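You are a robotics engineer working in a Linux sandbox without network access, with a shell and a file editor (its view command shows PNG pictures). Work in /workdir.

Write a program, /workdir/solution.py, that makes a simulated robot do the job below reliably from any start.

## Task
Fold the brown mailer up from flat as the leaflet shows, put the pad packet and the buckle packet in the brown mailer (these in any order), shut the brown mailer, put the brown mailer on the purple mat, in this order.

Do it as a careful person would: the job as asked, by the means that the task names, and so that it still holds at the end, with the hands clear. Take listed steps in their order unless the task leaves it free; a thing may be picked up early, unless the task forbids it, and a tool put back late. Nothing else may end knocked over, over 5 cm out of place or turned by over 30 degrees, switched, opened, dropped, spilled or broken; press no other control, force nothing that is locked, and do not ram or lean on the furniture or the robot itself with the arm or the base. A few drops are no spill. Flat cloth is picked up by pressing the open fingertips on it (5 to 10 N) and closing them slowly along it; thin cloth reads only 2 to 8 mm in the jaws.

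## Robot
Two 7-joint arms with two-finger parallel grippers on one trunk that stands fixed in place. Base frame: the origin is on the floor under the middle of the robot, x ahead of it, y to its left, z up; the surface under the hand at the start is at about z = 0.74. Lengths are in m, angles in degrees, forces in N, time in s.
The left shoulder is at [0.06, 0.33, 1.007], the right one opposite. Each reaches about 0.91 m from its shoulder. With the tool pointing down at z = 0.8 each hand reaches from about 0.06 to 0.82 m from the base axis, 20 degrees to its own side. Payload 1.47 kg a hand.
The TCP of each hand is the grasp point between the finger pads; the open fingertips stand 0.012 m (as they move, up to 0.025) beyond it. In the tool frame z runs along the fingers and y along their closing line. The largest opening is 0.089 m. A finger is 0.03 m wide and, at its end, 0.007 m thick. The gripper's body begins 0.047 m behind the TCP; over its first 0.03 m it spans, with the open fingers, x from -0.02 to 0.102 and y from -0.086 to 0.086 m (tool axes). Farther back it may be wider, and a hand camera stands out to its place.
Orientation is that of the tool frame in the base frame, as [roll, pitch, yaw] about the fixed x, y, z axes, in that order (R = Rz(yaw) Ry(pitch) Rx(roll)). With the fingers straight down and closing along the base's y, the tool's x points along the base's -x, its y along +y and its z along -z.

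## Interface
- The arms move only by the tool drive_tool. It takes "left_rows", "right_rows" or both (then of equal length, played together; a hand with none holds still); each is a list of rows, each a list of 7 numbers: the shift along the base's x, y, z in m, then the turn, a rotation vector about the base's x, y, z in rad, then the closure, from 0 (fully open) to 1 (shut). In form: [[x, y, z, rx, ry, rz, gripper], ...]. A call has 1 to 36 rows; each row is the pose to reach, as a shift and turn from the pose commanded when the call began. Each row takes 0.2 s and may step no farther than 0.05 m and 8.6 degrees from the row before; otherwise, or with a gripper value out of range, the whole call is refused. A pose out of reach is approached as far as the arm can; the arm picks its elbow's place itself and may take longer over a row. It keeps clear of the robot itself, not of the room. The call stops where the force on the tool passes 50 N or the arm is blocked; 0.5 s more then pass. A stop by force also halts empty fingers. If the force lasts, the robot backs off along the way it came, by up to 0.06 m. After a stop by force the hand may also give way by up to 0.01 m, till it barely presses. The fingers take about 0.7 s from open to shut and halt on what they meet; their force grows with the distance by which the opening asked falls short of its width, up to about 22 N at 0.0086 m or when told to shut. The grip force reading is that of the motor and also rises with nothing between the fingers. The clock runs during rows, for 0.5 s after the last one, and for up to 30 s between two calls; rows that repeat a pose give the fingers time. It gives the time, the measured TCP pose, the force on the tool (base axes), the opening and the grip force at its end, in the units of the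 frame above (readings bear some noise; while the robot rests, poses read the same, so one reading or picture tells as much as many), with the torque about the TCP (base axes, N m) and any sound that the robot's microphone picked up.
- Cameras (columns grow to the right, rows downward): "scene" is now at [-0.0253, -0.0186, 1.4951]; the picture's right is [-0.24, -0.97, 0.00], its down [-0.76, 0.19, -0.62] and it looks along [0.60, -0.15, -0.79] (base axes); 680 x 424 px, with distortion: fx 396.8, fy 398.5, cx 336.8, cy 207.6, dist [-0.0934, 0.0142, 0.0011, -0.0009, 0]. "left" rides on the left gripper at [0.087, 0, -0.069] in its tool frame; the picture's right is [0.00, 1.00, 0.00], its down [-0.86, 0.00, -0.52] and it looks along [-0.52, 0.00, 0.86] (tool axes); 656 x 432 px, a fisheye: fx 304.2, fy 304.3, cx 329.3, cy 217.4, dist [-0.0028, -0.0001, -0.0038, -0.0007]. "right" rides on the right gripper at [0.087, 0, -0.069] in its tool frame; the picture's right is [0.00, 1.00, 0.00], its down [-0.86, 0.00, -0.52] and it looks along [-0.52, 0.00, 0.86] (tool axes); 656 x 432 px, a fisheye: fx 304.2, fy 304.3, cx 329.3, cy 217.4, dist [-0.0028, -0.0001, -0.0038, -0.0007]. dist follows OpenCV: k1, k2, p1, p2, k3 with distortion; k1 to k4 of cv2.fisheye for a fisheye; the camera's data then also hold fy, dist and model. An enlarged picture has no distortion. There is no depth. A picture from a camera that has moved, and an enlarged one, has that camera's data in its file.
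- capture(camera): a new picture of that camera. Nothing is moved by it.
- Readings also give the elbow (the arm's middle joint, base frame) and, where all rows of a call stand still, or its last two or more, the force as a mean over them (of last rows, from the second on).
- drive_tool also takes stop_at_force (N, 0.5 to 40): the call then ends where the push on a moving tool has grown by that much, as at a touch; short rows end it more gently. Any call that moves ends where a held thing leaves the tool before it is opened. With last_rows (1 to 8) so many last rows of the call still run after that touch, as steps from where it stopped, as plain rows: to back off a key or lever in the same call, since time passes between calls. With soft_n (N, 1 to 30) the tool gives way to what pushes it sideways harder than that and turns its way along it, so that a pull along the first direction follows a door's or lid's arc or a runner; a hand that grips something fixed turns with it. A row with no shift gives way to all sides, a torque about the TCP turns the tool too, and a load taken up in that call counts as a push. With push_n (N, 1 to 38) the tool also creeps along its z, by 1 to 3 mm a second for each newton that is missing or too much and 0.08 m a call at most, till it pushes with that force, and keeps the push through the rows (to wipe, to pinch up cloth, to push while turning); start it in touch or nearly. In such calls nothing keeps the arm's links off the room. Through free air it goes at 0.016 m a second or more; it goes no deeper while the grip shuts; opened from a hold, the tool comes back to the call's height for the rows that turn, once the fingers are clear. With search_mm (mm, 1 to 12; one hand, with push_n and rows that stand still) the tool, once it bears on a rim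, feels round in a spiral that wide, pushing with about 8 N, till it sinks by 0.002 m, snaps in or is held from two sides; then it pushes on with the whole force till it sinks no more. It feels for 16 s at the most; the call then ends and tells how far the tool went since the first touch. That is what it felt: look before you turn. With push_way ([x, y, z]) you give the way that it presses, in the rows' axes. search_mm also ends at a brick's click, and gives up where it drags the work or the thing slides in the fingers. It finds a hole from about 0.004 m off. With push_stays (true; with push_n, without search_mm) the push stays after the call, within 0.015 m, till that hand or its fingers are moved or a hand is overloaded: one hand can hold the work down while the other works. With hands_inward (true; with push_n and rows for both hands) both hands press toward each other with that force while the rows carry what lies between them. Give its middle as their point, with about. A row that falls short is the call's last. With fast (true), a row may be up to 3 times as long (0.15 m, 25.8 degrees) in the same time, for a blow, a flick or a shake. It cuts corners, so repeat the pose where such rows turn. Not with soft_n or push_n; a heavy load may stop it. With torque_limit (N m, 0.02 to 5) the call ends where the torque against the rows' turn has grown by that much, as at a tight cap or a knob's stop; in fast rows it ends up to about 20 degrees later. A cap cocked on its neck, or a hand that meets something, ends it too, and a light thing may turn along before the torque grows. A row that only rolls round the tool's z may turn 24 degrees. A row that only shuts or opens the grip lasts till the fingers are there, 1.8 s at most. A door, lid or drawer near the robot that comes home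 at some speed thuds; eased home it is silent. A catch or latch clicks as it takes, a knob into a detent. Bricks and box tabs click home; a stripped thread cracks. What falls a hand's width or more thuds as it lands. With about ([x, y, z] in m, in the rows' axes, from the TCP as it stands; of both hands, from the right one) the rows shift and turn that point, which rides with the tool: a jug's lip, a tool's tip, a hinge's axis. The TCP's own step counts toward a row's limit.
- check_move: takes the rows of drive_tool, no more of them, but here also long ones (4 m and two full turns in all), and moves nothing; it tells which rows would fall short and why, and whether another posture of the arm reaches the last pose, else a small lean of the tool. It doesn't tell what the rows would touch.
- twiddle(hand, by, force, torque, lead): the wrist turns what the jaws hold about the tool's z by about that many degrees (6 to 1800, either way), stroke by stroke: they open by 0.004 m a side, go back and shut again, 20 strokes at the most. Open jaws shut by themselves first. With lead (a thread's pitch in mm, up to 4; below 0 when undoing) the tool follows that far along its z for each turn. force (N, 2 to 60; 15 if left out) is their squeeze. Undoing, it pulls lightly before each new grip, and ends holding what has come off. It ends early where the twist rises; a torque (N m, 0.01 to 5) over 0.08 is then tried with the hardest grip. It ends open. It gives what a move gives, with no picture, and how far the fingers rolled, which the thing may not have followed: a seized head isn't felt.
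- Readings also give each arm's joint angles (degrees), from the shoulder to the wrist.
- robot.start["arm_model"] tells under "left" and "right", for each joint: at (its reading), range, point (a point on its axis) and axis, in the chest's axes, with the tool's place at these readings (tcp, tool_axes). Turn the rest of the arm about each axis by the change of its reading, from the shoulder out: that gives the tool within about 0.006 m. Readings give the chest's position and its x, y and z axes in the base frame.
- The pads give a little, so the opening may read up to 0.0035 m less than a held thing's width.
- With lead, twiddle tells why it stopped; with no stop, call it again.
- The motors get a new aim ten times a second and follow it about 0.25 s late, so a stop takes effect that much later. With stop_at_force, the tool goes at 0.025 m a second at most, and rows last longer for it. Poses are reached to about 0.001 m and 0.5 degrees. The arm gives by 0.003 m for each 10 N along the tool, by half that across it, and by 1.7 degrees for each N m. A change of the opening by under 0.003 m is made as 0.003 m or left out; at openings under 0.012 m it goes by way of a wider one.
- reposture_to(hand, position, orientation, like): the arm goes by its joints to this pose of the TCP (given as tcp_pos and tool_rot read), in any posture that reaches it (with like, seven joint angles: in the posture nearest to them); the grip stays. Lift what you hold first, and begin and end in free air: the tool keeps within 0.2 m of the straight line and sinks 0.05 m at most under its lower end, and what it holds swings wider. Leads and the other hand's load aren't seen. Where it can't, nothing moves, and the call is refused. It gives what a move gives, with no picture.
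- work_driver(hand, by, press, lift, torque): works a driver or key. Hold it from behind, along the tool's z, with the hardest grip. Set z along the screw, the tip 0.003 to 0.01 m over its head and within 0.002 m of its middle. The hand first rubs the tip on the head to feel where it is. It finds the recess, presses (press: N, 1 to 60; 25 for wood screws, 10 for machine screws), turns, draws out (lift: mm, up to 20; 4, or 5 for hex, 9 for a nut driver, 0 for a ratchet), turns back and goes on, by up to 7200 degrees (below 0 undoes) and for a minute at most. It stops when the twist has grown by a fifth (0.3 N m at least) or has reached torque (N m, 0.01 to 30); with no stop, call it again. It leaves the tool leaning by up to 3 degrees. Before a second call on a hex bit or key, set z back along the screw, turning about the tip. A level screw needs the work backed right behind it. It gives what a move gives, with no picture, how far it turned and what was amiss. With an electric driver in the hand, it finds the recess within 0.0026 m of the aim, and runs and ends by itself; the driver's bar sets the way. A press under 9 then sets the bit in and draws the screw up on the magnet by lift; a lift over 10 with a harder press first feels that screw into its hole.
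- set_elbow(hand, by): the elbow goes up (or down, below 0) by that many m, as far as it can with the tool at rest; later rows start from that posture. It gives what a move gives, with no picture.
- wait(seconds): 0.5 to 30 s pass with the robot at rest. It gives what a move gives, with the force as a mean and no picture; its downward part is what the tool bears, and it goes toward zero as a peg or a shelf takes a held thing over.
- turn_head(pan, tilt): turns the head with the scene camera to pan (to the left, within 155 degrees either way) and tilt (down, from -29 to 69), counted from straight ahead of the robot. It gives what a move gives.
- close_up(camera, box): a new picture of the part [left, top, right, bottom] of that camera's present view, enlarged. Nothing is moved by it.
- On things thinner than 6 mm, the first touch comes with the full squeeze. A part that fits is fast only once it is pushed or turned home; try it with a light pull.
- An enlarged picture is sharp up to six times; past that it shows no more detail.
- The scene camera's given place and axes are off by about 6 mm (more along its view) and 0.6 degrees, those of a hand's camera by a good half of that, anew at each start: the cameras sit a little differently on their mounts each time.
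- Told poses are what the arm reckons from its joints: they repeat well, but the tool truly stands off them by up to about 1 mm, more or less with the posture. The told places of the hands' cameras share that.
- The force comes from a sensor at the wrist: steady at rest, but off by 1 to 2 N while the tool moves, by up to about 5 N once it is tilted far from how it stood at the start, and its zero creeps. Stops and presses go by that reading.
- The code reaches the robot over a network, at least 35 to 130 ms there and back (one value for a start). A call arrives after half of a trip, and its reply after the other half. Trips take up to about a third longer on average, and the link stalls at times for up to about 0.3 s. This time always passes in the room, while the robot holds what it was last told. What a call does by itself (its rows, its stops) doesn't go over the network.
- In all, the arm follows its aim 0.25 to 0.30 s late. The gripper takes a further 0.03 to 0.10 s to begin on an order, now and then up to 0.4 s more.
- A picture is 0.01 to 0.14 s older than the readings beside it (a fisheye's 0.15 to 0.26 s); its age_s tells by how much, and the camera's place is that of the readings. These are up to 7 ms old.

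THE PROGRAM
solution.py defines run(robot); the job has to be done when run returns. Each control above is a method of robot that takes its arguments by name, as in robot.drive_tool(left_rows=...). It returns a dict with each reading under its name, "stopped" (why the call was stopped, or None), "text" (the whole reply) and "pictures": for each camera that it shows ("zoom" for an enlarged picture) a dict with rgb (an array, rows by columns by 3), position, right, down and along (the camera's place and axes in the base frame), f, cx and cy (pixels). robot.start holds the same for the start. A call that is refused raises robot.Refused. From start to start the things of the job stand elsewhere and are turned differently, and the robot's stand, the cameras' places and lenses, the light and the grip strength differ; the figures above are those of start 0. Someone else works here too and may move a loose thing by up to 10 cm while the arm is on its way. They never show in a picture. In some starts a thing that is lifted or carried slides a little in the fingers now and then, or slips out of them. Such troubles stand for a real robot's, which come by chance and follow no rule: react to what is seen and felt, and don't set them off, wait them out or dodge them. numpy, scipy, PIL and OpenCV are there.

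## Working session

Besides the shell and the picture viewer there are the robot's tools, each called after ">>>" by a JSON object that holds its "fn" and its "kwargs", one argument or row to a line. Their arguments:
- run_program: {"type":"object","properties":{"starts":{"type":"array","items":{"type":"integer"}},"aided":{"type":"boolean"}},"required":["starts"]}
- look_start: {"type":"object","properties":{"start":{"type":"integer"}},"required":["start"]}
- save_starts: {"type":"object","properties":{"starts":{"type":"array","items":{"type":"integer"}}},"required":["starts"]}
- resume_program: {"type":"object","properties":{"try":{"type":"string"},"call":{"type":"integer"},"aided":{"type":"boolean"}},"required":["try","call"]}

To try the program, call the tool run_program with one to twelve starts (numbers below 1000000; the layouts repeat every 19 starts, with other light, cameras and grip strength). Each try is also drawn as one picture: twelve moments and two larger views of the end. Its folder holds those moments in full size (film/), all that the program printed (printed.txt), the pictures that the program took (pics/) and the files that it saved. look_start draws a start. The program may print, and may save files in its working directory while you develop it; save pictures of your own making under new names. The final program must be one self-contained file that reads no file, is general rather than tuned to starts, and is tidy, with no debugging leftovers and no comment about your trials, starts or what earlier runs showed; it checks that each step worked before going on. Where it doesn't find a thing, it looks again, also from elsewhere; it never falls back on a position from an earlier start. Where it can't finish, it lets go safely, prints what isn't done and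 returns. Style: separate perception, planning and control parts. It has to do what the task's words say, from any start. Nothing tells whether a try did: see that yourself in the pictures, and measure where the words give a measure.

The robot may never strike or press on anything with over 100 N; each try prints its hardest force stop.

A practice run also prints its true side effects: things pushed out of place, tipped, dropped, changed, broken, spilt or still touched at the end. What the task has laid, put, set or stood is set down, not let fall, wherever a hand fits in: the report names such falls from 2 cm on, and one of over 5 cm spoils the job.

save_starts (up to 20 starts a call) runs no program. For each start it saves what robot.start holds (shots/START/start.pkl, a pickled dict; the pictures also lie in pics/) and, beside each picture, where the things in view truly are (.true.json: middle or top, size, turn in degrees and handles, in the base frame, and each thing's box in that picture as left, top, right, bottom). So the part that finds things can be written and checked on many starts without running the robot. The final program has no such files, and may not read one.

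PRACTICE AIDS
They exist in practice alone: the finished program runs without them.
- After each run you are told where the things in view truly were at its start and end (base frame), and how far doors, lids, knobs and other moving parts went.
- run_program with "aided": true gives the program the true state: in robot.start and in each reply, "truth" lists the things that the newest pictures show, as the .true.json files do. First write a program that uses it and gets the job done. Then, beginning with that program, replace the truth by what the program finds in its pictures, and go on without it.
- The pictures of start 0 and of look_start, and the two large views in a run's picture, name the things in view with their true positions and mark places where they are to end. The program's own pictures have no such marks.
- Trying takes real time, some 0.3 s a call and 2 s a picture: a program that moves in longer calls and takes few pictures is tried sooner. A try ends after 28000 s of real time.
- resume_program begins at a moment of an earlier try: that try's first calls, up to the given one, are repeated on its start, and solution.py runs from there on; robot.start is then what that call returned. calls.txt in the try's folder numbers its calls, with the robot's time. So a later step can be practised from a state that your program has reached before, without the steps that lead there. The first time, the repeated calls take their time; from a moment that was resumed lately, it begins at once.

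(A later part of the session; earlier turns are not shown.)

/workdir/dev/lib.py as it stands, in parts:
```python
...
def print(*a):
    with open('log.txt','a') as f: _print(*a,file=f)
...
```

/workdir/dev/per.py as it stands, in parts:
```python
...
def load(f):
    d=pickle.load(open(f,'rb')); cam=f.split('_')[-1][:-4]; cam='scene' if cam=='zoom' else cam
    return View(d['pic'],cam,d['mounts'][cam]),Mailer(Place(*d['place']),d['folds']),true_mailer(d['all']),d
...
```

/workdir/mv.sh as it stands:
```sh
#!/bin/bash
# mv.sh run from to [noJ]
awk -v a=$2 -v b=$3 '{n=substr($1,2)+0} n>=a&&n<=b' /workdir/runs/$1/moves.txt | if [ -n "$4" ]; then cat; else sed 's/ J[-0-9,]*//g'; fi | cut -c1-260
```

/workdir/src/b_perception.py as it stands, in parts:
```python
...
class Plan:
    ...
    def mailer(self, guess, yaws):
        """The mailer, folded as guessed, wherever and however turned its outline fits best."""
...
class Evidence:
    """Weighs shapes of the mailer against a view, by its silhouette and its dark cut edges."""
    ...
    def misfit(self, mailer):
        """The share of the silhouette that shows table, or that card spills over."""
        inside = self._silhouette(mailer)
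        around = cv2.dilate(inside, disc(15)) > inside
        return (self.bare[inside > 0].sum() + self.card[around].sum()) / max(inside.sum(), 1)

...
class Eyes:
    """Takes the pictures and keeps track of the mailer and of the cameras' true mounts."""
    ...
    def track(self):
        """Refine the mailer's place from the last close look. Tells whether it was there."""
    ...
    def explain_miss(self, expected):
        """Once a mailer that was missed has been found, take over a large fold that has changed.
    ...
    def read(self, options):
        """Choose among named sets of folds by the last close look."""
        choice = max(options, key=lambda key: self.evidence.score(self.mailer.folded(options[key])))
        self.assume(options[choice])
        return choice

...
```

```bash
cd /workdir && sed -n 10,22p runs/078_start142/log.txt | cut -c1-330; ./mv.sh 078_start142 55 84 J; sed -n 225,284p src/c_planning.py; sed -n 306,322p src/c_planning.py
```

```text
  #52 seen 0.79
  #52 calib True err 0.4,-0.0,-0.2
#52 t=112 real=198 fold the front wall up
  #54 track 0.003 err 0.1,-0.1,-0.2
  #60 track 0.002 err -0.0,-0.1,-0.2
  #74 track 0.002 err 0.2,-0.1,-0.2
  #76 ['crease', 'fold_front'] ['stopped in row 26 (left hand): the force on the tool passed its limit at 50 N (the readings are from after the stop); the commanded pose is now the measured one']
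  #76 HITCH stopped in row 26 (left hand): the force on the tool passed its limit at 50 N (the readings are from after the stop); the commanded pose is now the measured one
  #85 TRACK FAIL 0.267 err 0.7,-10.0,-4.9
  #89 find -1.9,406.1,8.2 err -0.6,0.9,0.2
  #89 HITCH the mailer is not where it was
  #94 find -1.8,406.1,8.2 err -0.5,0.8,0.2
  #105 find -0.4,405.1,2.4 err -0.7,0.8,0.2
#55 hold_down<fold_front l 12.5,23.9,82.7 g29.9 F0.3,-0.5,-0.6 J-49,61,75,131,-12,32,-85 | 
#56 press<hold_down l 12.4,24.5,15.3 g30.4 F-2.8,-2.3,11.1 J-44,67,66,129,-15,27,-90 | 
#57 press<hold_down l 12.2,24.4,15.2 g30.4 F1.2,-0.2,18.4 J-44,67,66,130,-15,26,-90 | 
#58 press<hold_down l 12.3,24.4,15.2 g30.8 F-2.2,-1.3,25.5 J-44,67,66,130,-15,26,-90 | 
#59 press<hold_down l 12.1,24.3,15.2 g30.4 F1.9,-0.5,24.5 J-44,67,66,130,-15,26,-90 | 
#61 repose<fold_front r 119.5,-83.9,112.0 g0.0 F-0.1,-0.4,-0.1 J9,-30,36,158,19,43,117 | 
#62 crack<fold_front r 29.1,-84.2,12.2 g60.5 F-0.2,-0.4,0.2 J-5,10,54,148,-35,24,168 | 
#63 crack<fold_front r 28.1,-76.5,3.9 g63.1 F2.3,-12.0,10.3 J-3,14,50,146,-38,25,168 | 
#64 crack<fold_front r 28.6,-75.1,4.0 g62.7 F1.9,-9.7,10.1 J-3,14,50,146,-38,25,168 |  box -1.0,392.2,1.8
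#65 crack<fold_front r 27.8,-74.0,4.1 g62.7 F1.8,-9.7,11.3 J-2,14,49,146,-37,25,168 | fron=2
#66 crack<fold_front r 28.4,-73.7,10.8 g61.6 F-2.3,-7.6,-1.4 J-3,12,50,147,-35,25,166 | fron=9
#67 crack<fold_front r 29.3,-71.7,16.8 g62.0 F-1.2,-9.3,-2.1 J-4,11,52,147,-32,26,164 | fron=15 box -0.4,393.8,2.9
#68 crack<fold_front r 29.6,-68.0,23.8 g62.5 F1.2,-11.2,-0.4 J-8,10,56,146,-30,27,161 | fron=23
#69 crack<fold_front r 29.8,-64.1,30.2 g62.7 F0.7,-12.8,1.8 J-9,9,57,146,-27,28,158 | fron=30
#70 crack<fold_front r 30.1,-83.2,12.4 g60.5 F-0.2,-0.3,-0.1 J-4,10,53,148,-34,24,167 | fron=12
#71 fold_front r 29.2,-87.4,104.1 g60.5 F-0.3,-0.4,0.1 J-1,-17,56,147,13,39,132 | 
#72 _wait_at<stand_aside r 254.4,-27.0,259.1 g60.5 F-0.3,-0.4,0.0 J-4,-39,15,143,9,69,94 | 
#73 repose<_wait_at r 254.0,-27.0,259.3 g60.5 F0.0,-0.1,0.2 J-102,50,135,134,-33,87,-102 | 
#75 repose<fold_front r 118.5,-83.9,103.5 g60.5 F-0.4,-0.9,0.1 J0,-29,44,158,24,41,110 | 
#76 crease<fold_front r 62.2,16.9,26.8 g61.6 F-0.4,-2.3,4.2 J-18,21,54,136,-37,33,152 | fron=142 LFE=-19 RFE=-19 box -2.2,403.6,6.9
#77 retreat<withdraw r 63.4,8.6,114.7 g73.3 F-0.2,-0.4,0.0 J-35,-3,74,136,-0,41,125 | fron=75 LFE=-10 RFE=-10 box -1.4,405.8,8.0
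#78 _wait_at<stand_aside r 254.1,-35.1,259.1 g73.3 F0.2,-0.7,0.2 J-21,-40,27,141,18,72,83 | 
#79 repose<_wait_at r 253.8,-34.3,260.2 g73.3 F-0.2,-0.1,0.0 J-106,47,136,135,-31,84,-106 | 
#80 lift<let_go l 12.5,21.7,84.0 g29.9 F0.0,-0.3,-0.7 J-50,62,75,132,-12,31,-86 | 
#81 let_go<withdraw l -169.3,7.2,119.4 g29.9 F0.0,-0.7,-0.5 J-87,61,87,140,-13,54,-96 | 
#82 _wait_at<stand_aside l -255.7,-6.8,259.4 g29.9 F0.1,-0.5,-0.5 J-105,62,108,130,-5,81,-91 | 
#83 repose<_wait_at l -255.4,-5.8,259.5 g29.9 F0.2,0.1,-0.2 J-106,47,136,134,-30,85,-106 | 
#84 repose<hold_down l -57.9,14.1,132.7 g29.9 F0.3,-0.8,-1.2 J-68,55,86,138,-5,41,-89 | 
    """
    wanted = wrap(goal.yaw - start.yaw)

    def rate(diagonal):
        first = wrap(start.yaw + diagonal * NOTCH_ANGLE, 180)
        last = np.clip(first + wanted, -72, 72)
        return abs(first) > 72, abs(first + wanted - last), max(abs(first), abs(last))

    diagonal = min((1, -1), key=rate)
    left_over = rate(diagonal)[1]
    centre = start.outward(BLANK_CENTRE)
    yaw = start.yaw + wanted - np.sign(wanted) * left_over
    stops = [(*centre, start.yaw)]
    if abs(wanted) > SMALL_TURN:
        stops += [(*pivot, start.yaw), (*pivot, yaw)]
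    if not left_over:
        stops += [(*goal.outward(BLANK_CENTRE), yaw)]
    places = [start]
    for a, b in zip(stops, stops[1:]):
        count = 2 + int(np.abs(np.subtract(b, a) / (19, 19, 1, 4)).max())
        places += [Place(*(stop[:3] - turn(Z, stop[3]) @ BLANK_CENTRE)[:2], stop[3])
                   for stop in np.linspace(a, b, count)]
    paths = {}
    for side in HAND:
        come, leave = ([notch_pose(side, place, diagonal, 22).moved(z=z) for z in (30, 0)]
                       for place in (start, places[-1]))
        paths[side] = come + [notch_pose(side, p, diagonal, 2) for p in places] + leave[::-1]
    return paths


def drag_route(start, pivot, goal):
    """The points that the blank's centre passes."""
    stops = [start.outward(BLANK_CENTRE), goal.outward(BLANK_CENTRE)]
    if abs(wrap(goal.yaw - start.yaw)) > SMALL_TURN:
        stops.insert(1, pivot)
    return np.concatenate([np.linspace(a, b, 12) for a, b in zip(stops, stops[1:])])


def clearance(points, route):
    """How far points are from all that the blank may sweep along a route."""
    return np.linalg.norm(points[..., None, :2] - route[:, :2], axis=-1).min(-1) - BLANK_RADIUS


# --- Folding the tray ---------------------------------------------------------------------------

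FRONT_HOLD = Pose((12, 24, 3), aim(-23, 157, 52), 30)
BACK_HOLD = Pose((30, -13, 3), aim(-95, 195, 30))  # in line with the push on the wing
FLAP_HOLD = Pose((-170, 0, 3), aim(0, 180, 40), 70)
FRONT_PINCH = Pose((25, -51.5, 32), aim(180))
FLOOR_HOLD = Pose((-45, -3, 3), aim(-70, 200, 28))
FRONT_PEEL = Peel((29, -51.5), -Y, 57, camera=0,
                  bites=[(12, 11), (21, 10.5)], crack=40, push=10, give=0)
BACK_PEEL = Peel((101, 51.5), Y, 143, camera=-19.5,
                 bites=[(20, 6.5), (24, 5.5), (29, 5.5), (29, 5)], crack=44, push=4.2, give=3)
SIDE_PEEL = {side: Peel((88.2 * side, -27), side * X, 119.3, camera=-90, bites=[(14, 5)],
                        crack=44, push=4, give=4) for side in HAND}
ROLL_SHAPES = {"flat": (0, 0, 0), "cracked": (10, 7, 1), "sagging": (45, 8, 3),
               "bent": (47, 52, 8), "sprung": (51, 44, 63), "rolled": (90, 85, 95)}


def front_crease():
    """Paths that overbend the front wall, so that it springs back upright, and that leave it."""
    peel = FRONT_PEEL
    bend = [peel.hover(), peel.hover(20), peel.at(-5, 2)]
    bend += [peel.under(a, 6 + a / 30, 6 * cosd(a)) for a in range(8, 90, 8)]
    bend += [peel.at(10, a) for a in range(100, 165, 8)]
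    leave = [peel.at(10, a) for a in (145, 125, 105, 85, 75)] + [peel.at(10, 75).moved(60, 0, 70)]
    return [[pose.moved(x=35) for pose in path] for path in (bend, leave)]


def back_release():
    peel = BACK_PEEL
    return ([peel.under(a, 18, 0) for a in range(85, 30, -10)]
            + [peel.under(35, 18, -20), peel.under(35, -50, -20)])


def back_crease(start, end=178):
```

```bash
cd /workdir && cat > /tmp/a.py <<'EOF'
exec(open('/workdir/dev/per.py').read())
v,m,t,d=load('runs/078_start142/107_zoom.pkl'); E=Eyes(None); E.mailer=m; E.evidence=Evidence(v,m); E.inspect=lambda:None
t0=time.time(); E.explain_miss(m.place); print(time.time()-t0,{k:a for k,a in E.mailer.folds.items() if a},E.vouched,E.track(),E.evidence.misfit(E.mailer))
EOF
python3 /tmp/a.py
```

```text
0.22463536262512207 {'front': 70} None True 0.004546983563582374
```

```bash
cd /workdir && for d in runs/07[458]_*; do n=$(grep -n "crease<fold_front r" $d/moves.txt | head -1 | cut -d: -f1); b=$(head -$((n-1)) $d/moves.txt | grep -o "box [-0-9.,]*" | tail -1); echo "$(basename $d | cut -c10-) $b => $(sed -n ${n}p $d/moves.txt | cut -d' ' -f3- | sed 's/LFE=[-0-9]* RFE=[-0-9]*//')"; done | cut -c1-170
```

```text
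103 box -0.6,399.6,2.9 => r 63.0,22.1,24.6 g62.4 F3.4,-5.8,13.8 J-17,22,53,135,-40,33,154 | fron=155 
105 box 0.6,435.6,0.0 => r 62.5,19.5,24.7 g63.8 F4.3,-9.6,16.5 J-11,24,46,130,-38,34,153 | fron=153 
106 box 0.6,439.4,-1.1 => r 63.5,20.1,25.2 g62.0 F3.8,-7.1,13.9 J-10,24,44,129,-37,34,152 | fron=154 
107 box -0.6,468.4,-0.5 => r 62.9,19.5,25.6 g63.6 F5.6,-8.7,15.5 J-9,27,42,124,-38,36,150 | fron=153 
108 box -2.0,464.4,1.1 => r 62.7,19.9,25.7 g63.2 F4.8,-9.3,15.9 J-9,27,42,124,-38,36,149 | fron=152 
109 box 0.0,437.6,-0.6 => r 62.2,19.5,26.1 g64.0 F4.8,-10.4,19.1 J-11,24,45,129,-37,34,153 | fron=151 
110 box 1.4,449.4,0.5 => r 62.8,21.4,25.5 g62.4 F2.9,-6.8,14.6 J-12,26,45,127,-39,35,152 | fron=154 
111 box -45.0,436.2,1.8 => r 62.9,20.3,25.7 g63.2 F5.4,-8.3,15.4 J-6,30,46,122,-42,39,156 | fron=153 
113 box -0.2,434.4,-0.6 => r 63.4,20.6,26.0 g62.8 F2.8,-7.3,15.4 J-12,24,46,130,-38,34,152 | fron=154 
88 box 0.2,469.2,-0.6 => r 62.7,21.2,26.6 g63.3 F4.2,-8.3,16.2 J-10,28,44,123,-38,37,151 | fron=152 
91 box -0.4,447.8,-1.1 => r 62.7,18.9,25.4 g64.0 F4.0,-10.7,17.8 J-13,26,48,127,-40,36,154 | fron=153 
93 box 0.0,427.6,0.6 => r 63.4,20.0,24.8 g62.7 F2.7,-7.7,15.2 J-14,24,49,131,-39,34,154 | fron=154 
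112 box -2.0,425.4,-1.1 => r 62.0,20.4,26.4 g63.4 F3.4,-9.6,18.6 J-13,24,49,131,-39,34,156 | fron=152 
114 box 0.4,469.4,-0.6 => r 63.7,21.4,25.6 g62.8 F5.1,-7.1,14.7 J-10,28,43,123,-39,37,151 | fron=155 
115 box 1.6,439.4,-0.5 => r 64.0,19.9,24.7 g62.5 F4.5,-6.5,14.4 J-10,23,44,129,-36,34,151 | fron=155 
116 box -45.0,468.6,2.2 => r 63.1,21.5,27.7 g62.7 F7.0,-7.4,16.8 J-8,35,48,116,-45,43,155 | fron=152 
117 box 0.8,435.2,-0.6 => r 62.6,21.5,25.3 g62.0 F3.8,-7.1,15.3 J-12,24,46,130,-38,34,153 | fron=154 
118 box 0.0,438.4,2.2 => r 63.3,20.8,25.9 g62.8 F3.6,-7.1,14.7 J-9,23,43,129,-36,33,148 | fron=153 
119 box -1.8,463.8,1.8 => r 63.7,21.6,26.6 g62.9 F4.9,-7.0,16.3 J-8,27,42,124,-37,36,147 | fron=153 
120 box 0.0,436.4,2.2 => r 63.3,20.6,25.8 g62.9 F3.4,-6.9,15.2 J-10,24,44,129,-36,34,149 | fron=153 
121 box 0.0,472.4,2.2 => r 62.8,21.4,26.2 g62.8 F4.7,-7.4,15.0 J-7,28,40,122,-36,36,146 | fron=153 
122 box 0.0,390.4,2.2 => r 63.3,21.0,25.2 g62.7 F1.5,-7.3,14.1 J-85,-20,126,138,28,28,106 | fron=154 
123 box -0.8,397.4,2.9 => r 63.5,20.1,24.5 g62.4 F2.8,-8.6,15.7 J-17,21,53,135,-40,32,154 | fron=154 
129 box -0.8,453.2,1.6 => r 62.8,21.0,27.0 g63.2 F4.9,-8.6,18.4 J-11,26,45,126,-38,36,150 | fron=152 
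133 box 0.4,455.2,-0.5 => r 62.4,21.1,26.0 g62.6 F2.4,-7.1,15.0 J-12,27,46,126,-39,36,152 | fron=153 
142 box -0.4,393.8,2.9 => r 62.2,16.9,26.8 g61.6 F-0.4,-2.3,4.2 J-18,21,54,136,-37,33,152 | fron=142  box -2.2,403.6,6.9
143 box 0.4,437.2,0.0 => r 63.4,20.4,25.3 g63.4 F4.9,-7.9,15.0 J-10,23,44,129,-36,34,151 | fron=154 
144 box 0.6,435.4,-1.1 => r 62.3,20.7,25.0 g62.8 F2.5,-7.1,14.8 J-11,24,46,129,-38,34,154 | fron=154 
145 box 0.0,467.2,-1.6 => r 62.9,20.9,26.0 g63.2 F3.5,-7.4,15.3 J-11,28,45,124,-40,37,153 | fron=153 
146 box -1.8,464.0,1.8 => r 62.6,21.0,25.7 g62.8 F2.8,-7.3,15.2 J-8,27,42,124,-37,36,148 | fron=153 
147 box 0.0,435.2,-0.5 => r 62.6,19.8,25.1 g62.7 F3.8,-8.6,15.7 J-12,24,47,130,-38,34,154 | fron=153 
148 box -0.2,447.2,0.0 => r 62.5,20.8,25.6 g62.7 F3.3,-8.9,16.4 J-12,26,46,127,-39,35,152 | fron=153 
149 box -46.4,436.2,1.8 => r 62.9,20.9,27.3 g63.4 F3.8,-7.6,16.1 J-6,30,46,122,-41,39,156 | fron=151 
150 box -0.4,423.4,0.0 => r 63.3,20.0,25.7 g62.3 F3.0,-8.4,16.0 J-14,23,48,131,-39,34,154 | fron=154 
151 box 0.6,434.6,0.0 => r 62.9,20.3,24.2 g63.3 F3.1,-7.7,14.3 J-12,24,46,130,-38,34,154 | fron=154 
152 box -1.4,450.4,-1.8 => r 63.5,20.3,26.0 g62.9 F4.0,-8.0,16.2 J-12,26,46,127,-40,36,154 | fron=153 
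```

```bash
cd /workdir && ./mk "truth=False,tries=7" && cp -r src src_079
```

```text
(no output)
```

>>> {"fn": "run_program", "kwargs": {
  "starts": [133,142,144,145,146,153,154,155,156,157,158,159],
  "aided": true
}}

```text
start 133: the program ran to its end; ended at 901 s after 425 calls; force stops 0; side effects: none; picture: runs/079_start133/film.png
truly, at the start (base frame, m): brown mailer middle [0.697, -0.086, 0.741], turned 92.0 degrees; pad packet middle [0.518, 0.122, 0.748], turned -80.0 degrees; brown mailer inside top [0.693, -0.086, 0.743], turned 92.0 degrees; buckle packet middle [0.478, 0.209, 0.748], turned -5.0 degrees; purple mat top [0.62, -0.45, 0.742], turned -90.0 degrees; brown mailer right lid wing middle [0.535, 0.006, 0.741], turned to 0.0 degrees (shut 90.0, open 0.0); brown mailer right back ear middle [0.615, 0.019, 0.741], turned to 0.0 degrees (shut 90.0, open 0.0); brown mailer tuck flap middle [0.464, -0.094, 0.741], turned to -0.0 degrees (shut 90.0, open 0.0); brown mailer right inner wall middle [0.691, 0.094, 0.741], turned to -0.0 degrees (shut 90.0, open 0.0); brown mailer lid middle [0.539, -0.091, 0.741], turned to -0.0 degrees (shut 90.0, open 0.0); brown mailer right wall top middle [0.692, 0.063, 0.741], turned to -0.0 degrees (shut 90.0, open 0.0); brown mailer left lid wing middle [0.542, -0.189, 0.741], turned to 0.0 degrees (shut 90.0, open 0.0); brown mailer right outer wall middle [0.693, 0.031, 0.741], turned to -0.0 degrees (shut 90.0, open 0.0); brown mailer back wall middle [0.617, -0.089, 0.741], turned to -0.0 degrees (shut 90.0, open 0.0); brown mailer left back ear middle [0.623, -0.196, 0.741], turned to 0.0 degrees (shut 90.0, open 0.0); brown mailer right front ear middle [0.772,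 0.024, 0.741], turned to -0.0 degrees (shut 90.0, open 0.0)
truly, at the end (base frame, m): brown mailer middle [0.608, -0.439, 0.743], turned -89.0 degrees; pad packet middle [0.61, -0.413, 0.753], turned -179.0 degrees; brown mailer front wall middle [0.556, -0.439, 0.772], turned to 89.3 degrees (shut 90.0, open 0.0); brown mailer tuck flap middle [0.559, -0.439, 0.771], turned to 88.4 degrees (shut 90.0, open 0.0); brown mailer lid middle [0.608, -0.439, 0.798], turned to 91.2 degrees (shut 90.0, open 0.0); brown mailer left front ear middle [0.578, -0.354, 0.771], turned to 89.7 degrees (shut 90.0, open 0.0); brown mailer left wall top middle [0.607, -0.353, 0.8], turned to 92.7 degrees (shut 90.0, open 0.0); brown mailer right front ear middle [0.58, -0.524, 0.771], turned to 89.5 degrees (shut 90.0, open 0.0); brown mailer right wall top middle [0.609, -0.524, 0.8], turned to 92.4 degrees (shut 90.0, open 0.0); brown mailer left lid wing middle [0.608, -0.361, 0.778], turned to 88.9 degrees (shut 90.0, open 0.0); brown mailer left inner wall middle [0.607, -0.357, 0.772], turned to 86.5 degrees (shut 90.0, open 0.0); brown mailer right lid wing middle [0.61, -0.516, 0.778], turned to 88.9 degrees (shut 90.0, open 0.0); brown mailer left outer wall middle [0.607, -0.35, 0.772], turned to 89.5 degrees (shut 90.0, open 0.0); brown mailer right inner wall middle [0.609, -0.52, 0.773], turned to 86.8 degrees (shut 90.0, open 0.0); brown mailer right outer wall middle [0.609, -0.527, 0.772], turned to 89.5 degrees (shut 90.0, open 0.0); lamp box middle [0.51, 0.671, 0.761], turned -3.0 degrees
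truly, parts that move: brown mailer right lid wing turns from 90 (shut) to 0 (open) degrees: 0 at the start, -10.1 to 153.7 on the way, 88.9 at the end; brown mailer right back ear turns from 90 (shut) to 0 (open) degrees: 0 at the start, -73.9 to 156.2 on the way, 89.4 at the end; brown mailer tuck flap turns from 90 (shut) to 0 (open) degrees: -0 at the start, -0.2 to 125.5 on the way, 88.4 at the end; brown mailer right inner wall turns from 90 (shut) to 0 (open) degrees: -0 at the start, -0 to 109.4 on the way, 86.8 at the end; brown mailer lid turns from 90 (shut) to 0 (open) degrees: -0 at the start, -7.1 to 91.3 on the way, 91.2 at the end; brown mailer right wall top turns from 90 (shut) to 0 (open) degrees: -0 at the start, -0 to 94.3 on the way, 92.4 at the end; brown mailer left lid wing turns from 90 (shut) to 0 (open) degrees: 0 at the start, 0 to 153.5 on the way, 88.9 at the end; brown mailer right outer wall turns from 90 (shut) to 0 (open) degrees: -0 at the start, -0.1 to 90.5 on the way, 89.5 at the end

start 142: the program ran to its end; ended at 798 s after 392 calls; force stops 0; side effects: none; picture: runs/079_start142/film.png
truly, at the start (base frame, m): brown mailer middle [0.458, -0.076, 0.741], turned -19.0 degrees; pad packet middle [0.355, 0.307, 0.748], turned 22.0 degrees; brown mailer inside top [0.46, -0.072, 0.743], turned -19.0 degrees; buckle packet middle [0.64, 0.28, 0.748], turned 134.0 degrees; purple mat top [0.47, -0.35, 0.742], turned -90.0 degrees; brown mailer left lid wing middle [0.418, 0.106, 0.741], turned to 0.0 degrees (shut 90.0, open 0.0); brown mailer tuck flap middle [0.535, 0.144, 0.741], turned to -0.0 degrees (shut 90.0, open 0.0); brown mailer lid middle [0.51, 0.074, 0.741], turned to -0.0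 degrees (shut 90.0, open 0.0); brown mailer left back ear middle [0.383, 0.034, 0.741], turned to 0.0 degrees (shut 90.0, open 0.0); brown mailer front wall middle [0.432, -0.151, 0.741], turned to 0.0 degrees (shut 90.0, open 0.0); brown mailer right front ear middle [0.534, -0.186, 0.741], turned to -0.0 degrees (shut 90.0, open 0.0); brown mailer left front ear middle [0.331, -0.115, 0.741], turned to -0.0 degrees (shut 90.0, open 0.0); brown mailer back wall middle [0.485, 0.0, 0.741], turned to -0.0 degrees (shut 90.0, open 0.0); brown mailer right lid wing middle [0.603, 0.042, 0.741], turned to 0.0 degrees (shut 90.0, open 0.0); brown mailer right outer wall middle [0.569, -0.115, 0.741], turned to -0.0 degrees (shut 90.0, open 0.0); brown mailer left outer wall middle [0.348, -0.038, 0.741], turned to -0.0 degrees (shut 90.0, open 0.0)
truly, at the end (base frame, m): brown mailer middle [0.473, -0.349, 0.743], turned -90.0 degrees; pad packet middle [0.477, -0.321, 0.753], turned -179.0 degrees; brown mailer right wall top middle [0.474, -0.434, 0.8], turned to 92.3 degrees (shut 90.0, open 0.0); brown mailer right front ear middle [0.444, -0.434, 0.771], turned to 89.6 degrees (shut 90.0, open 0.0); brown mailer lid middle [0.474, -0.349, 0.798], turned to 91.2 degrees (shut 90.0, open 0.0); brown mailer front wall middle [0.421, -0.349, 0.772], turned to 89.3 degrees (shut 90.0, open 0.0); brown mailer tuck flap middle [0.424, -0.349, 0.771], turned to 88.4 degrees (shut 90.0, open 0.0); brown mailer right lid wing middle [0.474, -0.426, 0.778], turned to 88.9 degrees (shut 90.0, open 0.0); brown mailer right inner wall middle [0.474, -0.43, 0.773], turned to 87.0 degrees (shut 90.0, open 0.0); brown mailer right outer wall middle [0.474, -0.438, 0.772], turned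 to 89.5 degrees (shut 90.0, open 0.0); brown mailer left wall top middle [0.473, -0.264, 0.8], turned to 92.8 degrees (shut 90.0, open 0.0); brown mailer left front ear middle [0.443, -0.264, 0.771], turned to 89.6 degrees (shut 90.0, open 0.0); brown mailer back wall middle [0.524, -0.349, 0.772], turned to 91.1 degrees (shut 90.0, open 0.0); brown mailer left lid wing middle [0.474, -0.272, 0.778], turned to 88.9 degrees (shut 90.0, open 0.0); brown mailer left inner wall middle [0.473, -0.268, 0.772], turned to 86.5 degrees (shut 90.0, open 0.0); brown mailer left outer wall middle [0.473, -0.261, 0.772], turned to 89.5 degrees (shut 90.0, open 0.0)
truly, parts that move: brown mailer left lid wing turns from 90 (shut) to 0 (open) degrees: 0 at the start, 0 to 153.1 on the way, 88.9 at the end; brown mailer tuck flap turns from 90 (shut) to 0 (open) degrees: -0 at the start, -0 to 125.5 on the way, 88.4 at the end; brown mailer lid turns from 90 (shut) to 0 (open) degrees: -0 at the start, -13 to 91.3 on the way, 91.2 at the end; brown mailer left back ear turns from 90 (shut) to 0 (open) degrees: 0 at the start, -70.2 to 156.8 on the way, 89.5 at the end; brown mailer front wall turns from 90 (shut) to 0 (open) degrees: 0 at the start, 0 to 154.2 on the way, 89.3 at the end; brown mailer right front ear turns from 90 (shut) to 0 (open) degrees: -0 at the start, -56.1 to 160.8 on the way, 89.6 at the end; brown mailer left front ear turns from 90 (shut) to 0 (open) degrees: -0 at the start, -56.1 to 160.6 on the way, 89.6 at the end; brown mailer back wall turns from 90 (shut) to 0 (open) degrees: -0 at the start, -0 to 160.5 on the way, 91.1 at the end

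start 144: the program ran to its end; ended at 833 s after 400 calls; force stops 0; side effects: none; picture: runs/079_start144/film.png
truly, at the start (base frame, m): brown mailer middle [0.52, -0.035, 0.741], turned -118.0 degrees; pad packet middle [0.529, 0.342, 0.748], turned 41.0 degrees; brown mailer inside top [0.523, -0.037, 0.743], turned -118.0 degrees; buckle packet middle [0.42, 0.247, 0.748], turned -129.0 degrees; purple mat top [0.57, -0.35, 0.742], turned -90.0 degrees; brown mailer right inner wall middle [0.436, -0.194, 0.741], turned to -0.0 degrees (shut 90.0, open 0.0); brown mailer right wall top middle [0.45, -0.167, 0.741], turned to -0.0 degrees (shut 90.0, open 0.0); brown mailer right outer wall middle [0.465, -0.139, 0.741], turned to -0.0 degrees (shut 90.0, open 0.0); brown mailer right front ear middle [0.4, -0.094, 0.741], turned to -0.0 degrees (shut 90.0, open 0.0); brown mailer right back ear middle [0.539, -0.167, 0.741], turned to 0.0 degrees (shut 90.0, open 0.0); brown mailer left front ear middle [0.5, 0.096, 0.741], turned to -0.0 degrees (shut 90.0, open 0.0); brown mailer front wall middle [0.449, 0.002, 0.741], turned to 0.0 degrees (shut 90.0, open 0.0); brown mailer right lid wing middle [0.615, -0.196, 0.741], turned to 0.0 degrees (shut 90.0, open 0.0); brown mailer back wall middle [0.591, -0.073, 0.741], turned to -0.0 degrees (shut 90.0, open 0.0); brown mailer left inner wall middle [0.604, 0.124, 0.741], turned to -0.0 degrees (shut 90.0, open 0.0); brown mailer left wall top middle [0.589, 0.096, 0.741], turned to -0.0 degrees (shut 90.0, open 0.0)
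truly, at the end (base frame, m): brown mailer middle [0.572, -0.351, 0.743], turned -89.0 degrees; pad packet middle [0.574, -0.325, 0.753], turned 1.0 degrees; brown mailer front wall middle [0.52, -0.351, 0.772], turned to 89.3 degrees (shut 90.0, open 0.0); brown mailer tuck flap middle [0.523, -0.351, 0.771], turned to 88.3 degrees (shut 90.0, open 0.0); brown mailer right wall top middle [0.573, -0.436, 0.8], turned to 92.5 degrees (shut 90.0, open 0.0); brown mailer right front ear middle [0.543, -0.436, 0.771], turned to 89.4 degrees (shut 90.0, open 0.0); brown mailer lid middle [0.572, -0.351, 0.798], turned to 91.2 degrees (shut 90.0, open 0.0); brown mailer right lid wing middle [0.574, -0.428, 0.778], turned to 88.9 degrees (shut 90.0, open 0.0); brown mailer right inner wall middle [0.573, -0.432, 0.773], turned to 86.8 degrees (shut 90.0, open 0.0); brown mailer right outer wall middle [0.573, -0.439, 0.772], turned to 89.5 degrees (shut 90.0, open 0.0); brown mailer left wall top middle [0.571, -0.266, 0.8], turned to 92.9 degrees (shut 90.0, open 0.0); brown mailer left front ear middle [0.542, -0.266, 0.771], turned to 89.7 degrees (shut 90.0, open 0.0); brown mailer left lid wing middle [0.572, -0.273, 0.778], turned to 88.9 degrees (shut 90.0, open 0.0); brown mailer left inner wall middle [0.571, -0.269, 0.772], turned to 86.4 degrees (shut 90.0, open 0.0); brown mailer left outer wall middle [0.571, -0.262, 0.772], turned to 89.5 degrees (shut 90.0, open 0.0); brown mailer back wall middle [0.623, -0.35, 0.772], turned to 91.1 degrees (shut 90.0, open 0.0)
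truly, parts that move: brown mailer right inner wall turns from 90 (shut) to 0 (open) degrees: -0 at the start, -0 to 109.9 on the way, 86.8 at the end; brown mailer right wall top turns from 90 (shut) to 0 (open) degrees: -0 at the start, -0 to 94.4 on the way, 92.5 at the end; brown mailer right outer wall turns from 90 (shut) to 0 (open) degrees: -0 at the start, -0 to 90.5 on the way, 89.5 at the end; brown mailer right front ear turns from 90 (shut) to 0 (open) degrees: -0 at the start, -59.4 to 159.7 on the way, 89.4 at the end; brown mailer right back ear turns from 90 (shut) to 0 (open) degrees: 0 at the start, -69.1 to 154.7 on the way, 89.4 at the end; brown mailer left front ear turns from 90 (shut) to 0 (open) degrees: -0 at the start, -59.4 to 161.3 on the way, 89.7 at the end; brown mailer front wall turns from 90 (shut) to 0 (open) degrees: 0 at the start, 0 to 155.1 on the way, 89.3 at the end; brown mailer right lid wing turns from 90 (shut) to 0 (open) degrees: 0 at the start, -11.4 to 153.5 on the way, 88.9 at the end

start 145: the program ran to its end; ended at 796 s after 382 calls; force stops 0; side effects: none; picture: runs/079_start145/film.png
truly, at the start (base frame, m): brown mailer middle [0.617, 0.097, 0.741], turned -151.0 degrees; pad packet middle [0.526, 0.332, 0.748], turned 158.0 degrees; brown mailer inside top [0.619, 0.093, 0.743], turned -151.0 degrees; buckle packet middle [0.775, 0.319, 0.748], turned -137.0 degrees; purple mat top [0.62, -0.4, 0.742], turned -90.0 degrees; brown mailer right inner wall middle [0.46, 0.009, 0.741], turned to -0.0 degrees (shut 90.0, open 0.0); brown mailer right back ear middle [0.562, -0.024, 0.741], turned to 0.0 degrees (shut 90.0, open 0.0); brown mailer right wall top middle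 [0.487, 0.024, 0.741], turned to -0.0 degrees (shut 90.0, open 0.0); brown mailer right lid wing middle [0.61, -0.089, 0.741], turned to 0.0 degrees (shut 90.0, open 0.0); brown mailer right outer wall middle [0.515, 0.04, 0.741], turned to -0.0 degrees (shut 90.0, open 0.0); lamp box middle [0.51, 0.721, 0.761], turned -3.0 degrees; brown mailer right front ear middle [0.485, 0.113, 0.741], turned to -0.0 degrees (shut 90.0, open 0.0); brown mailer lid middle [0.695, -0.041, 0.741], turned to -0.0 degrees (shut 90.0, open 0.0); pad box middle [0.51, 0.809, 0.756], turned -2.0 degrees; brown mailer back wall middle [0.656, 0.027, 0.741], turned to -0.0 degrees (shut 90.0, open 0.0); brown mailer tuck flap middle [0.731, -0.106, 0.741], turned to -0.0 degrees (shut 90.0, open 0.0)
truly, at the end (base frame, m): brown mailer middle [0.621, -0.399, 0.743], turned -89.0 degrees; pad packet middle [0.625, -0.374, 0.753], turned 0.0 degrees; brown mailer front wall middle [0.569, -0.4, 0.772], turned to 89.3 degrees (shut 90.0, open 0.0); brown mailer tuck flap middle [0.572, -0.4, 0.771], turned to 88.3 degrees (shut 90.0, open 0.0); brown mailer right front ear middle [0.593, -0.484, 0.771], turned to 89.4 degrees (shut 90.0, open 0.0); brown mailer lid middle [0.622, -0.399, 0.798], turned to 91.2 degrees (shut 90.0, open 0.0); brown mailer right wall top middle [0.623, -0.484, 0.8], turned to 92.2 degrees (shut 90.0, open 0.0); brown mailer left front ear middle [0.591, -0.314, 0.771], turned to 89.7 degrees (shut 90.0, open 0.0); brown mailer left wall top middle [0.62, -0.314, 0.8], turned to 92.7 degrees (shut 90.0, open 0.0); brown mailer right lid wing middle [0.623, -0.476, 0.778], turned to 88.9 degrees (shut 90.0, open 0.0); brown mailer right inner wall middle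 [0.623, -0.48, 0.773], turned to 87.0 degrees (shut 90.0, open 0.0); brown mailer right outer wall middle [0.623, -0.487, 0.772], turned to 89.5 degrees (shut 90.0, open 0.0); brown mailer left lid wing middle [0.621, -0.322, 0.778], turned to 89.2 degrees (shut 90.0, open 0.0); brown mailer left inner wall middle [0.62, -0.318, 0.772], turned to 86.5 degrees (shut 90.0, open 0.0); brown mailer left outer wall middle [0.62, -0.31, 0.772], turned to 89.5 degrees (shut 90.0, open 0.0); brown mailer back wall middle [0.672, -0.398, 0.772], turned to 91.1 degrees (shut 90.0, open 0.0)
truly, parts that move: brown mailer right inner wall turns from 90 (shut) to 0 (open) degrees: -0 at the start, -0 to 109.9 on the way, 87 at the end; brown mailer right back ear turns from 90 (shut) to 0 (open) degrees: 0 at the start, -71.8 to 154.8 on the way, 89.5 at the end; brown mailer right wall top turns from 90 (shut) to 0 (open) degrees: -0 at the start, -0 to 94.1 on the way, 92.2 at the end; brown mailer right lid wing turns from 90 (shut) to 0 (open) degrees: 0 at the start, -8.5 to 151.6 on the way, 88.9 at the end; brown mailer right outer wall turns from 90 (shut) to 0 (open) degrees: -0 at the start, -0 to 90.4 on the way, 89.5 at the end; brown mailer right front ear turns from 90 (shut) to 0 (open) degrees: -0 at the start, -67.9 to 159.6 on the way, 89.4 at the end; brown mailer lid turns from 90 (shut) to 0 (open) degrees: -0 at the start, -13.3 to 91.3 on the way, 91.2 at the end; brown mailer back wall turns from 90 (shut) to 0 (open) degrees: -0 at the start, -0 to 161 on the way, 91.1 at the end

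start 146: the program ran to its end; ended at 822 s after 407 calls; force stops 0; side effects: none; picture: runs/079_start146/film.png
truly, at the start (base frame, m): brown mailer middle [0.478, -0.043, 0.741], turned -170.0 degrees; pad packet middle [0.414, 0.206, 0.748], turned -100.0 degrees; brown mailer inside top [0.479, -0.047, 0.743], turned -170.0 degrees; buckle packet middle [0.575, 0.192, 0.748], turned -61.0 degrees; purple mat top [0.52, -0.45, 0.742], turned -90.0 degrees; brown mailer right lid wing middle [0.409, -0.216, 0.741], turned to 0.0 degrees (shut 90.0, open 0.0); brown mailer right back ear middle [0.386, -0.139, 0.741], turned to 0.0 degrees (shut 90.0, open 0.0); brown mailer lid middle [0.505, -0.199, 0.741], turned to -0.0 degrees (shut 90.0, open 0.0); brown mailer back wall middle [0.492, -0.122, 0.741], turned to -0.0 degrees (shut 90.0, open 0.0); brown mailer front wall middle [0.465, 0.036, 0.741], turned to 0.0 degrees (shut 90.0, open 0.0); brown mailer right outer wall middle [0.363, -0.063, 0.741], turned to -0.0 degrees (shut 90.0, open 0.0); brown mailer tuck flap middle [0.518, -0.273, 0.741], turned to -0.0 degrees (shut 90.0, open 0.0); brown mailer right wall top middle [0.332, -0.068, 0.741], turned to -0.0 degrees (shut 90.0, open 0.0); brown mailer right front ear middle [0.359, 0.016, 0.741], turned to -0.0 degrees (shut 90.0, open 0.0); brown mailer right inner wall middle [0.301, -0.073, 0.741], turned to -0.0 degrees (shut 90.0, open 0.0); brown mailer left lid wing middle [0.602, -0.183, 0.741], turned to 0.0 degrees (shut 90.0, open 0.0)
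truly, at the end (base frame, m): brown mailer middle [0.523, -0.451, 0.743], turned -90.0 degrees; pad packet middle [0.526, -0.424, 0.753], turned -180.0 degrees; brown mailer front wall middle [0.471, -0.451, 0.772], turned to 89.3 degrees (shut 90.0, open 0.0); brown mailer tuck flap middle [0.474, -0.451, 0.771], turned to 88.3 degrees (shut 90.0, open 0.0); brown mailer lid middle [0.523, -0.451, 0.798], turned to 91.2 degrees (shut 90.0, open 0.0); brown mailer left wall top middle [0.522, -0.366, 0.8], turned to 92.3 degrees (shut 90.0, open 0.0); brown mailer left front ear middle [0.493, -0.366, 0.771], turned to 89.6 degrees (shut 90.0, open 0.0); brown mailer right wall top middle [0.524, -0.536, 0.8], turned to 92.4 degrees (shut 90.0, open 0.0); brown mailer left lid wing middle [0.523, -0.373, 0.778], turned to 88.9 degrees (shut 90.0, open 0.0); brown mailer left inner wall middle [0.522, -0.369, 0.773], turned to 86.9 degrees (shut 90.0, open 0.0); brown mailer left outer wall middle [0.522, -0.362, 0.772], turned to 89.5 degrees (shut 90.0, open 0.0); brown mailer right lid wing middle [0.525, -0.528, 0.778], turned to 88.9 degrees (shut 90.0, open 0.0); brown mailer right inner wall middle [0.524, -0.532, 0.773], turned to 86.9 degrees (shut 90.0, open 0.0); brown mailer right outer wall middle [0.524, -0.539, 0.772], turned to 89.5 degrees (shut 90.0, open 0.0); brown mailer back wall middle [0.574, -0.45, 0.772], turned to 91.1 degrees (shut 90.0, open 0.0); lamp box middle [0.41, 0.671, 0.761], turned -3.0 degrees
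truly, parts that move: brown mailer right lid wing turns from 90 (shut) to 0 (open) degrees: 0 at the start, -8.1 to 153.7 on the way, 88.9 at the end; brown mailer right back ear turns from 90 (shut) to 0 (open) degrees: 0 at the start, -69.7 to 154.7 on the way, 89.5 at the end; brown mailer lid turns from 90 (shut) to 0 (open) degrees: -0 at the start, -13 to 91.3 on the way, 91.2 at the end; brown mailer back wall turns from 90 (shut) to 0 (open) degrees: -0 at the start, -0 to 160.4 on the way, 91.1 at the end; brown mailer front wall turns from 90 (shut) to 0 (open) degrees: 0 at the start, 0 to 154.9 on the way, 89.3 at the end; brown mailer right outer wall turns from 90 (shut) to 0 (open) degrees: -0 at the start, -0 to 90.5 on the way, 89.5 at the end; brown mailer tuck flap turns from 90 (shut) to 0 (open) degrees: -0 at the start, -0.3 to 124.6 on the way, 88.3 at the end; brown mailer right wall top turns from 90 (shut) to 0 (open) degrees: -0 at the start, -0 to 94.1 on the way, 92.4 at the end

start 153: the program ran to its end; ended at 833 s after 418 calls; force stops 0; side effects: none; picture: runs/079_start153/film.png
truly, at the start (base frame, m): brown mailer middle [0.477, -0.129, 0.741], turned -97.0 degrees; pad packet middle [0.698, 0.091, 0.748], turned 61.0 degrees; brown mailer inside top [0.481, -0.129, 0.743], turned -97.0 degrees; buckle packet middle [0.773, 0.2, 0.748], turned 101.0 degrees; purple mat top [0.57, -0.45, 0.742], turned -90.0 degrees; brown mailer right wall top middle [0.458, -0.276, 0.741], turned to -0.0 degrees (shut 90.0, open 0.0); brown mailer right inner wall middle [0.454, -0.307, 0.741], turned to -0.0 degrees (shut 90.0, open 0.0); brown mailer right back ear middle [0.541, -0.245, 0.741], turned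 to 0.0 degrees (shut 90.0, open 0.0); brown mailer right outer wall middle [0.462, -0.245, 0.741], turned to -0.0 degrees (shut 90.0, open 0.0); brown mailer right lid wing middle [0.622, -0.246, 0.741], turned to 0.0 degrees (shut 90.0, open 0.0); brown mailer right front ear middle [0.385, -0.225, 0.741], turned to -0.0 degrees (shut 90.0, open 0.0); brown mailer back wall middle [0.556, -0.139, 0.741], turned to -0.0 degrees (shut 90.0, open 0.0); brown mailer lid middle [0.634, -0.149, 0.741], turned to -0.0 degrees (shut 90.0, open 0.0); brown mailer front wall middle [0.398, -0.119, 0.741], turned to 0.0 degrees (shut 90.0, open 0.0); brown mailer tuck flap middle [0.708, -0.158, 0.741], turned to -0.0 degrees (shut 90.0, open 0.0); lamp box middle [0.46, 0.671, 0.761], turned -3.0 degrees
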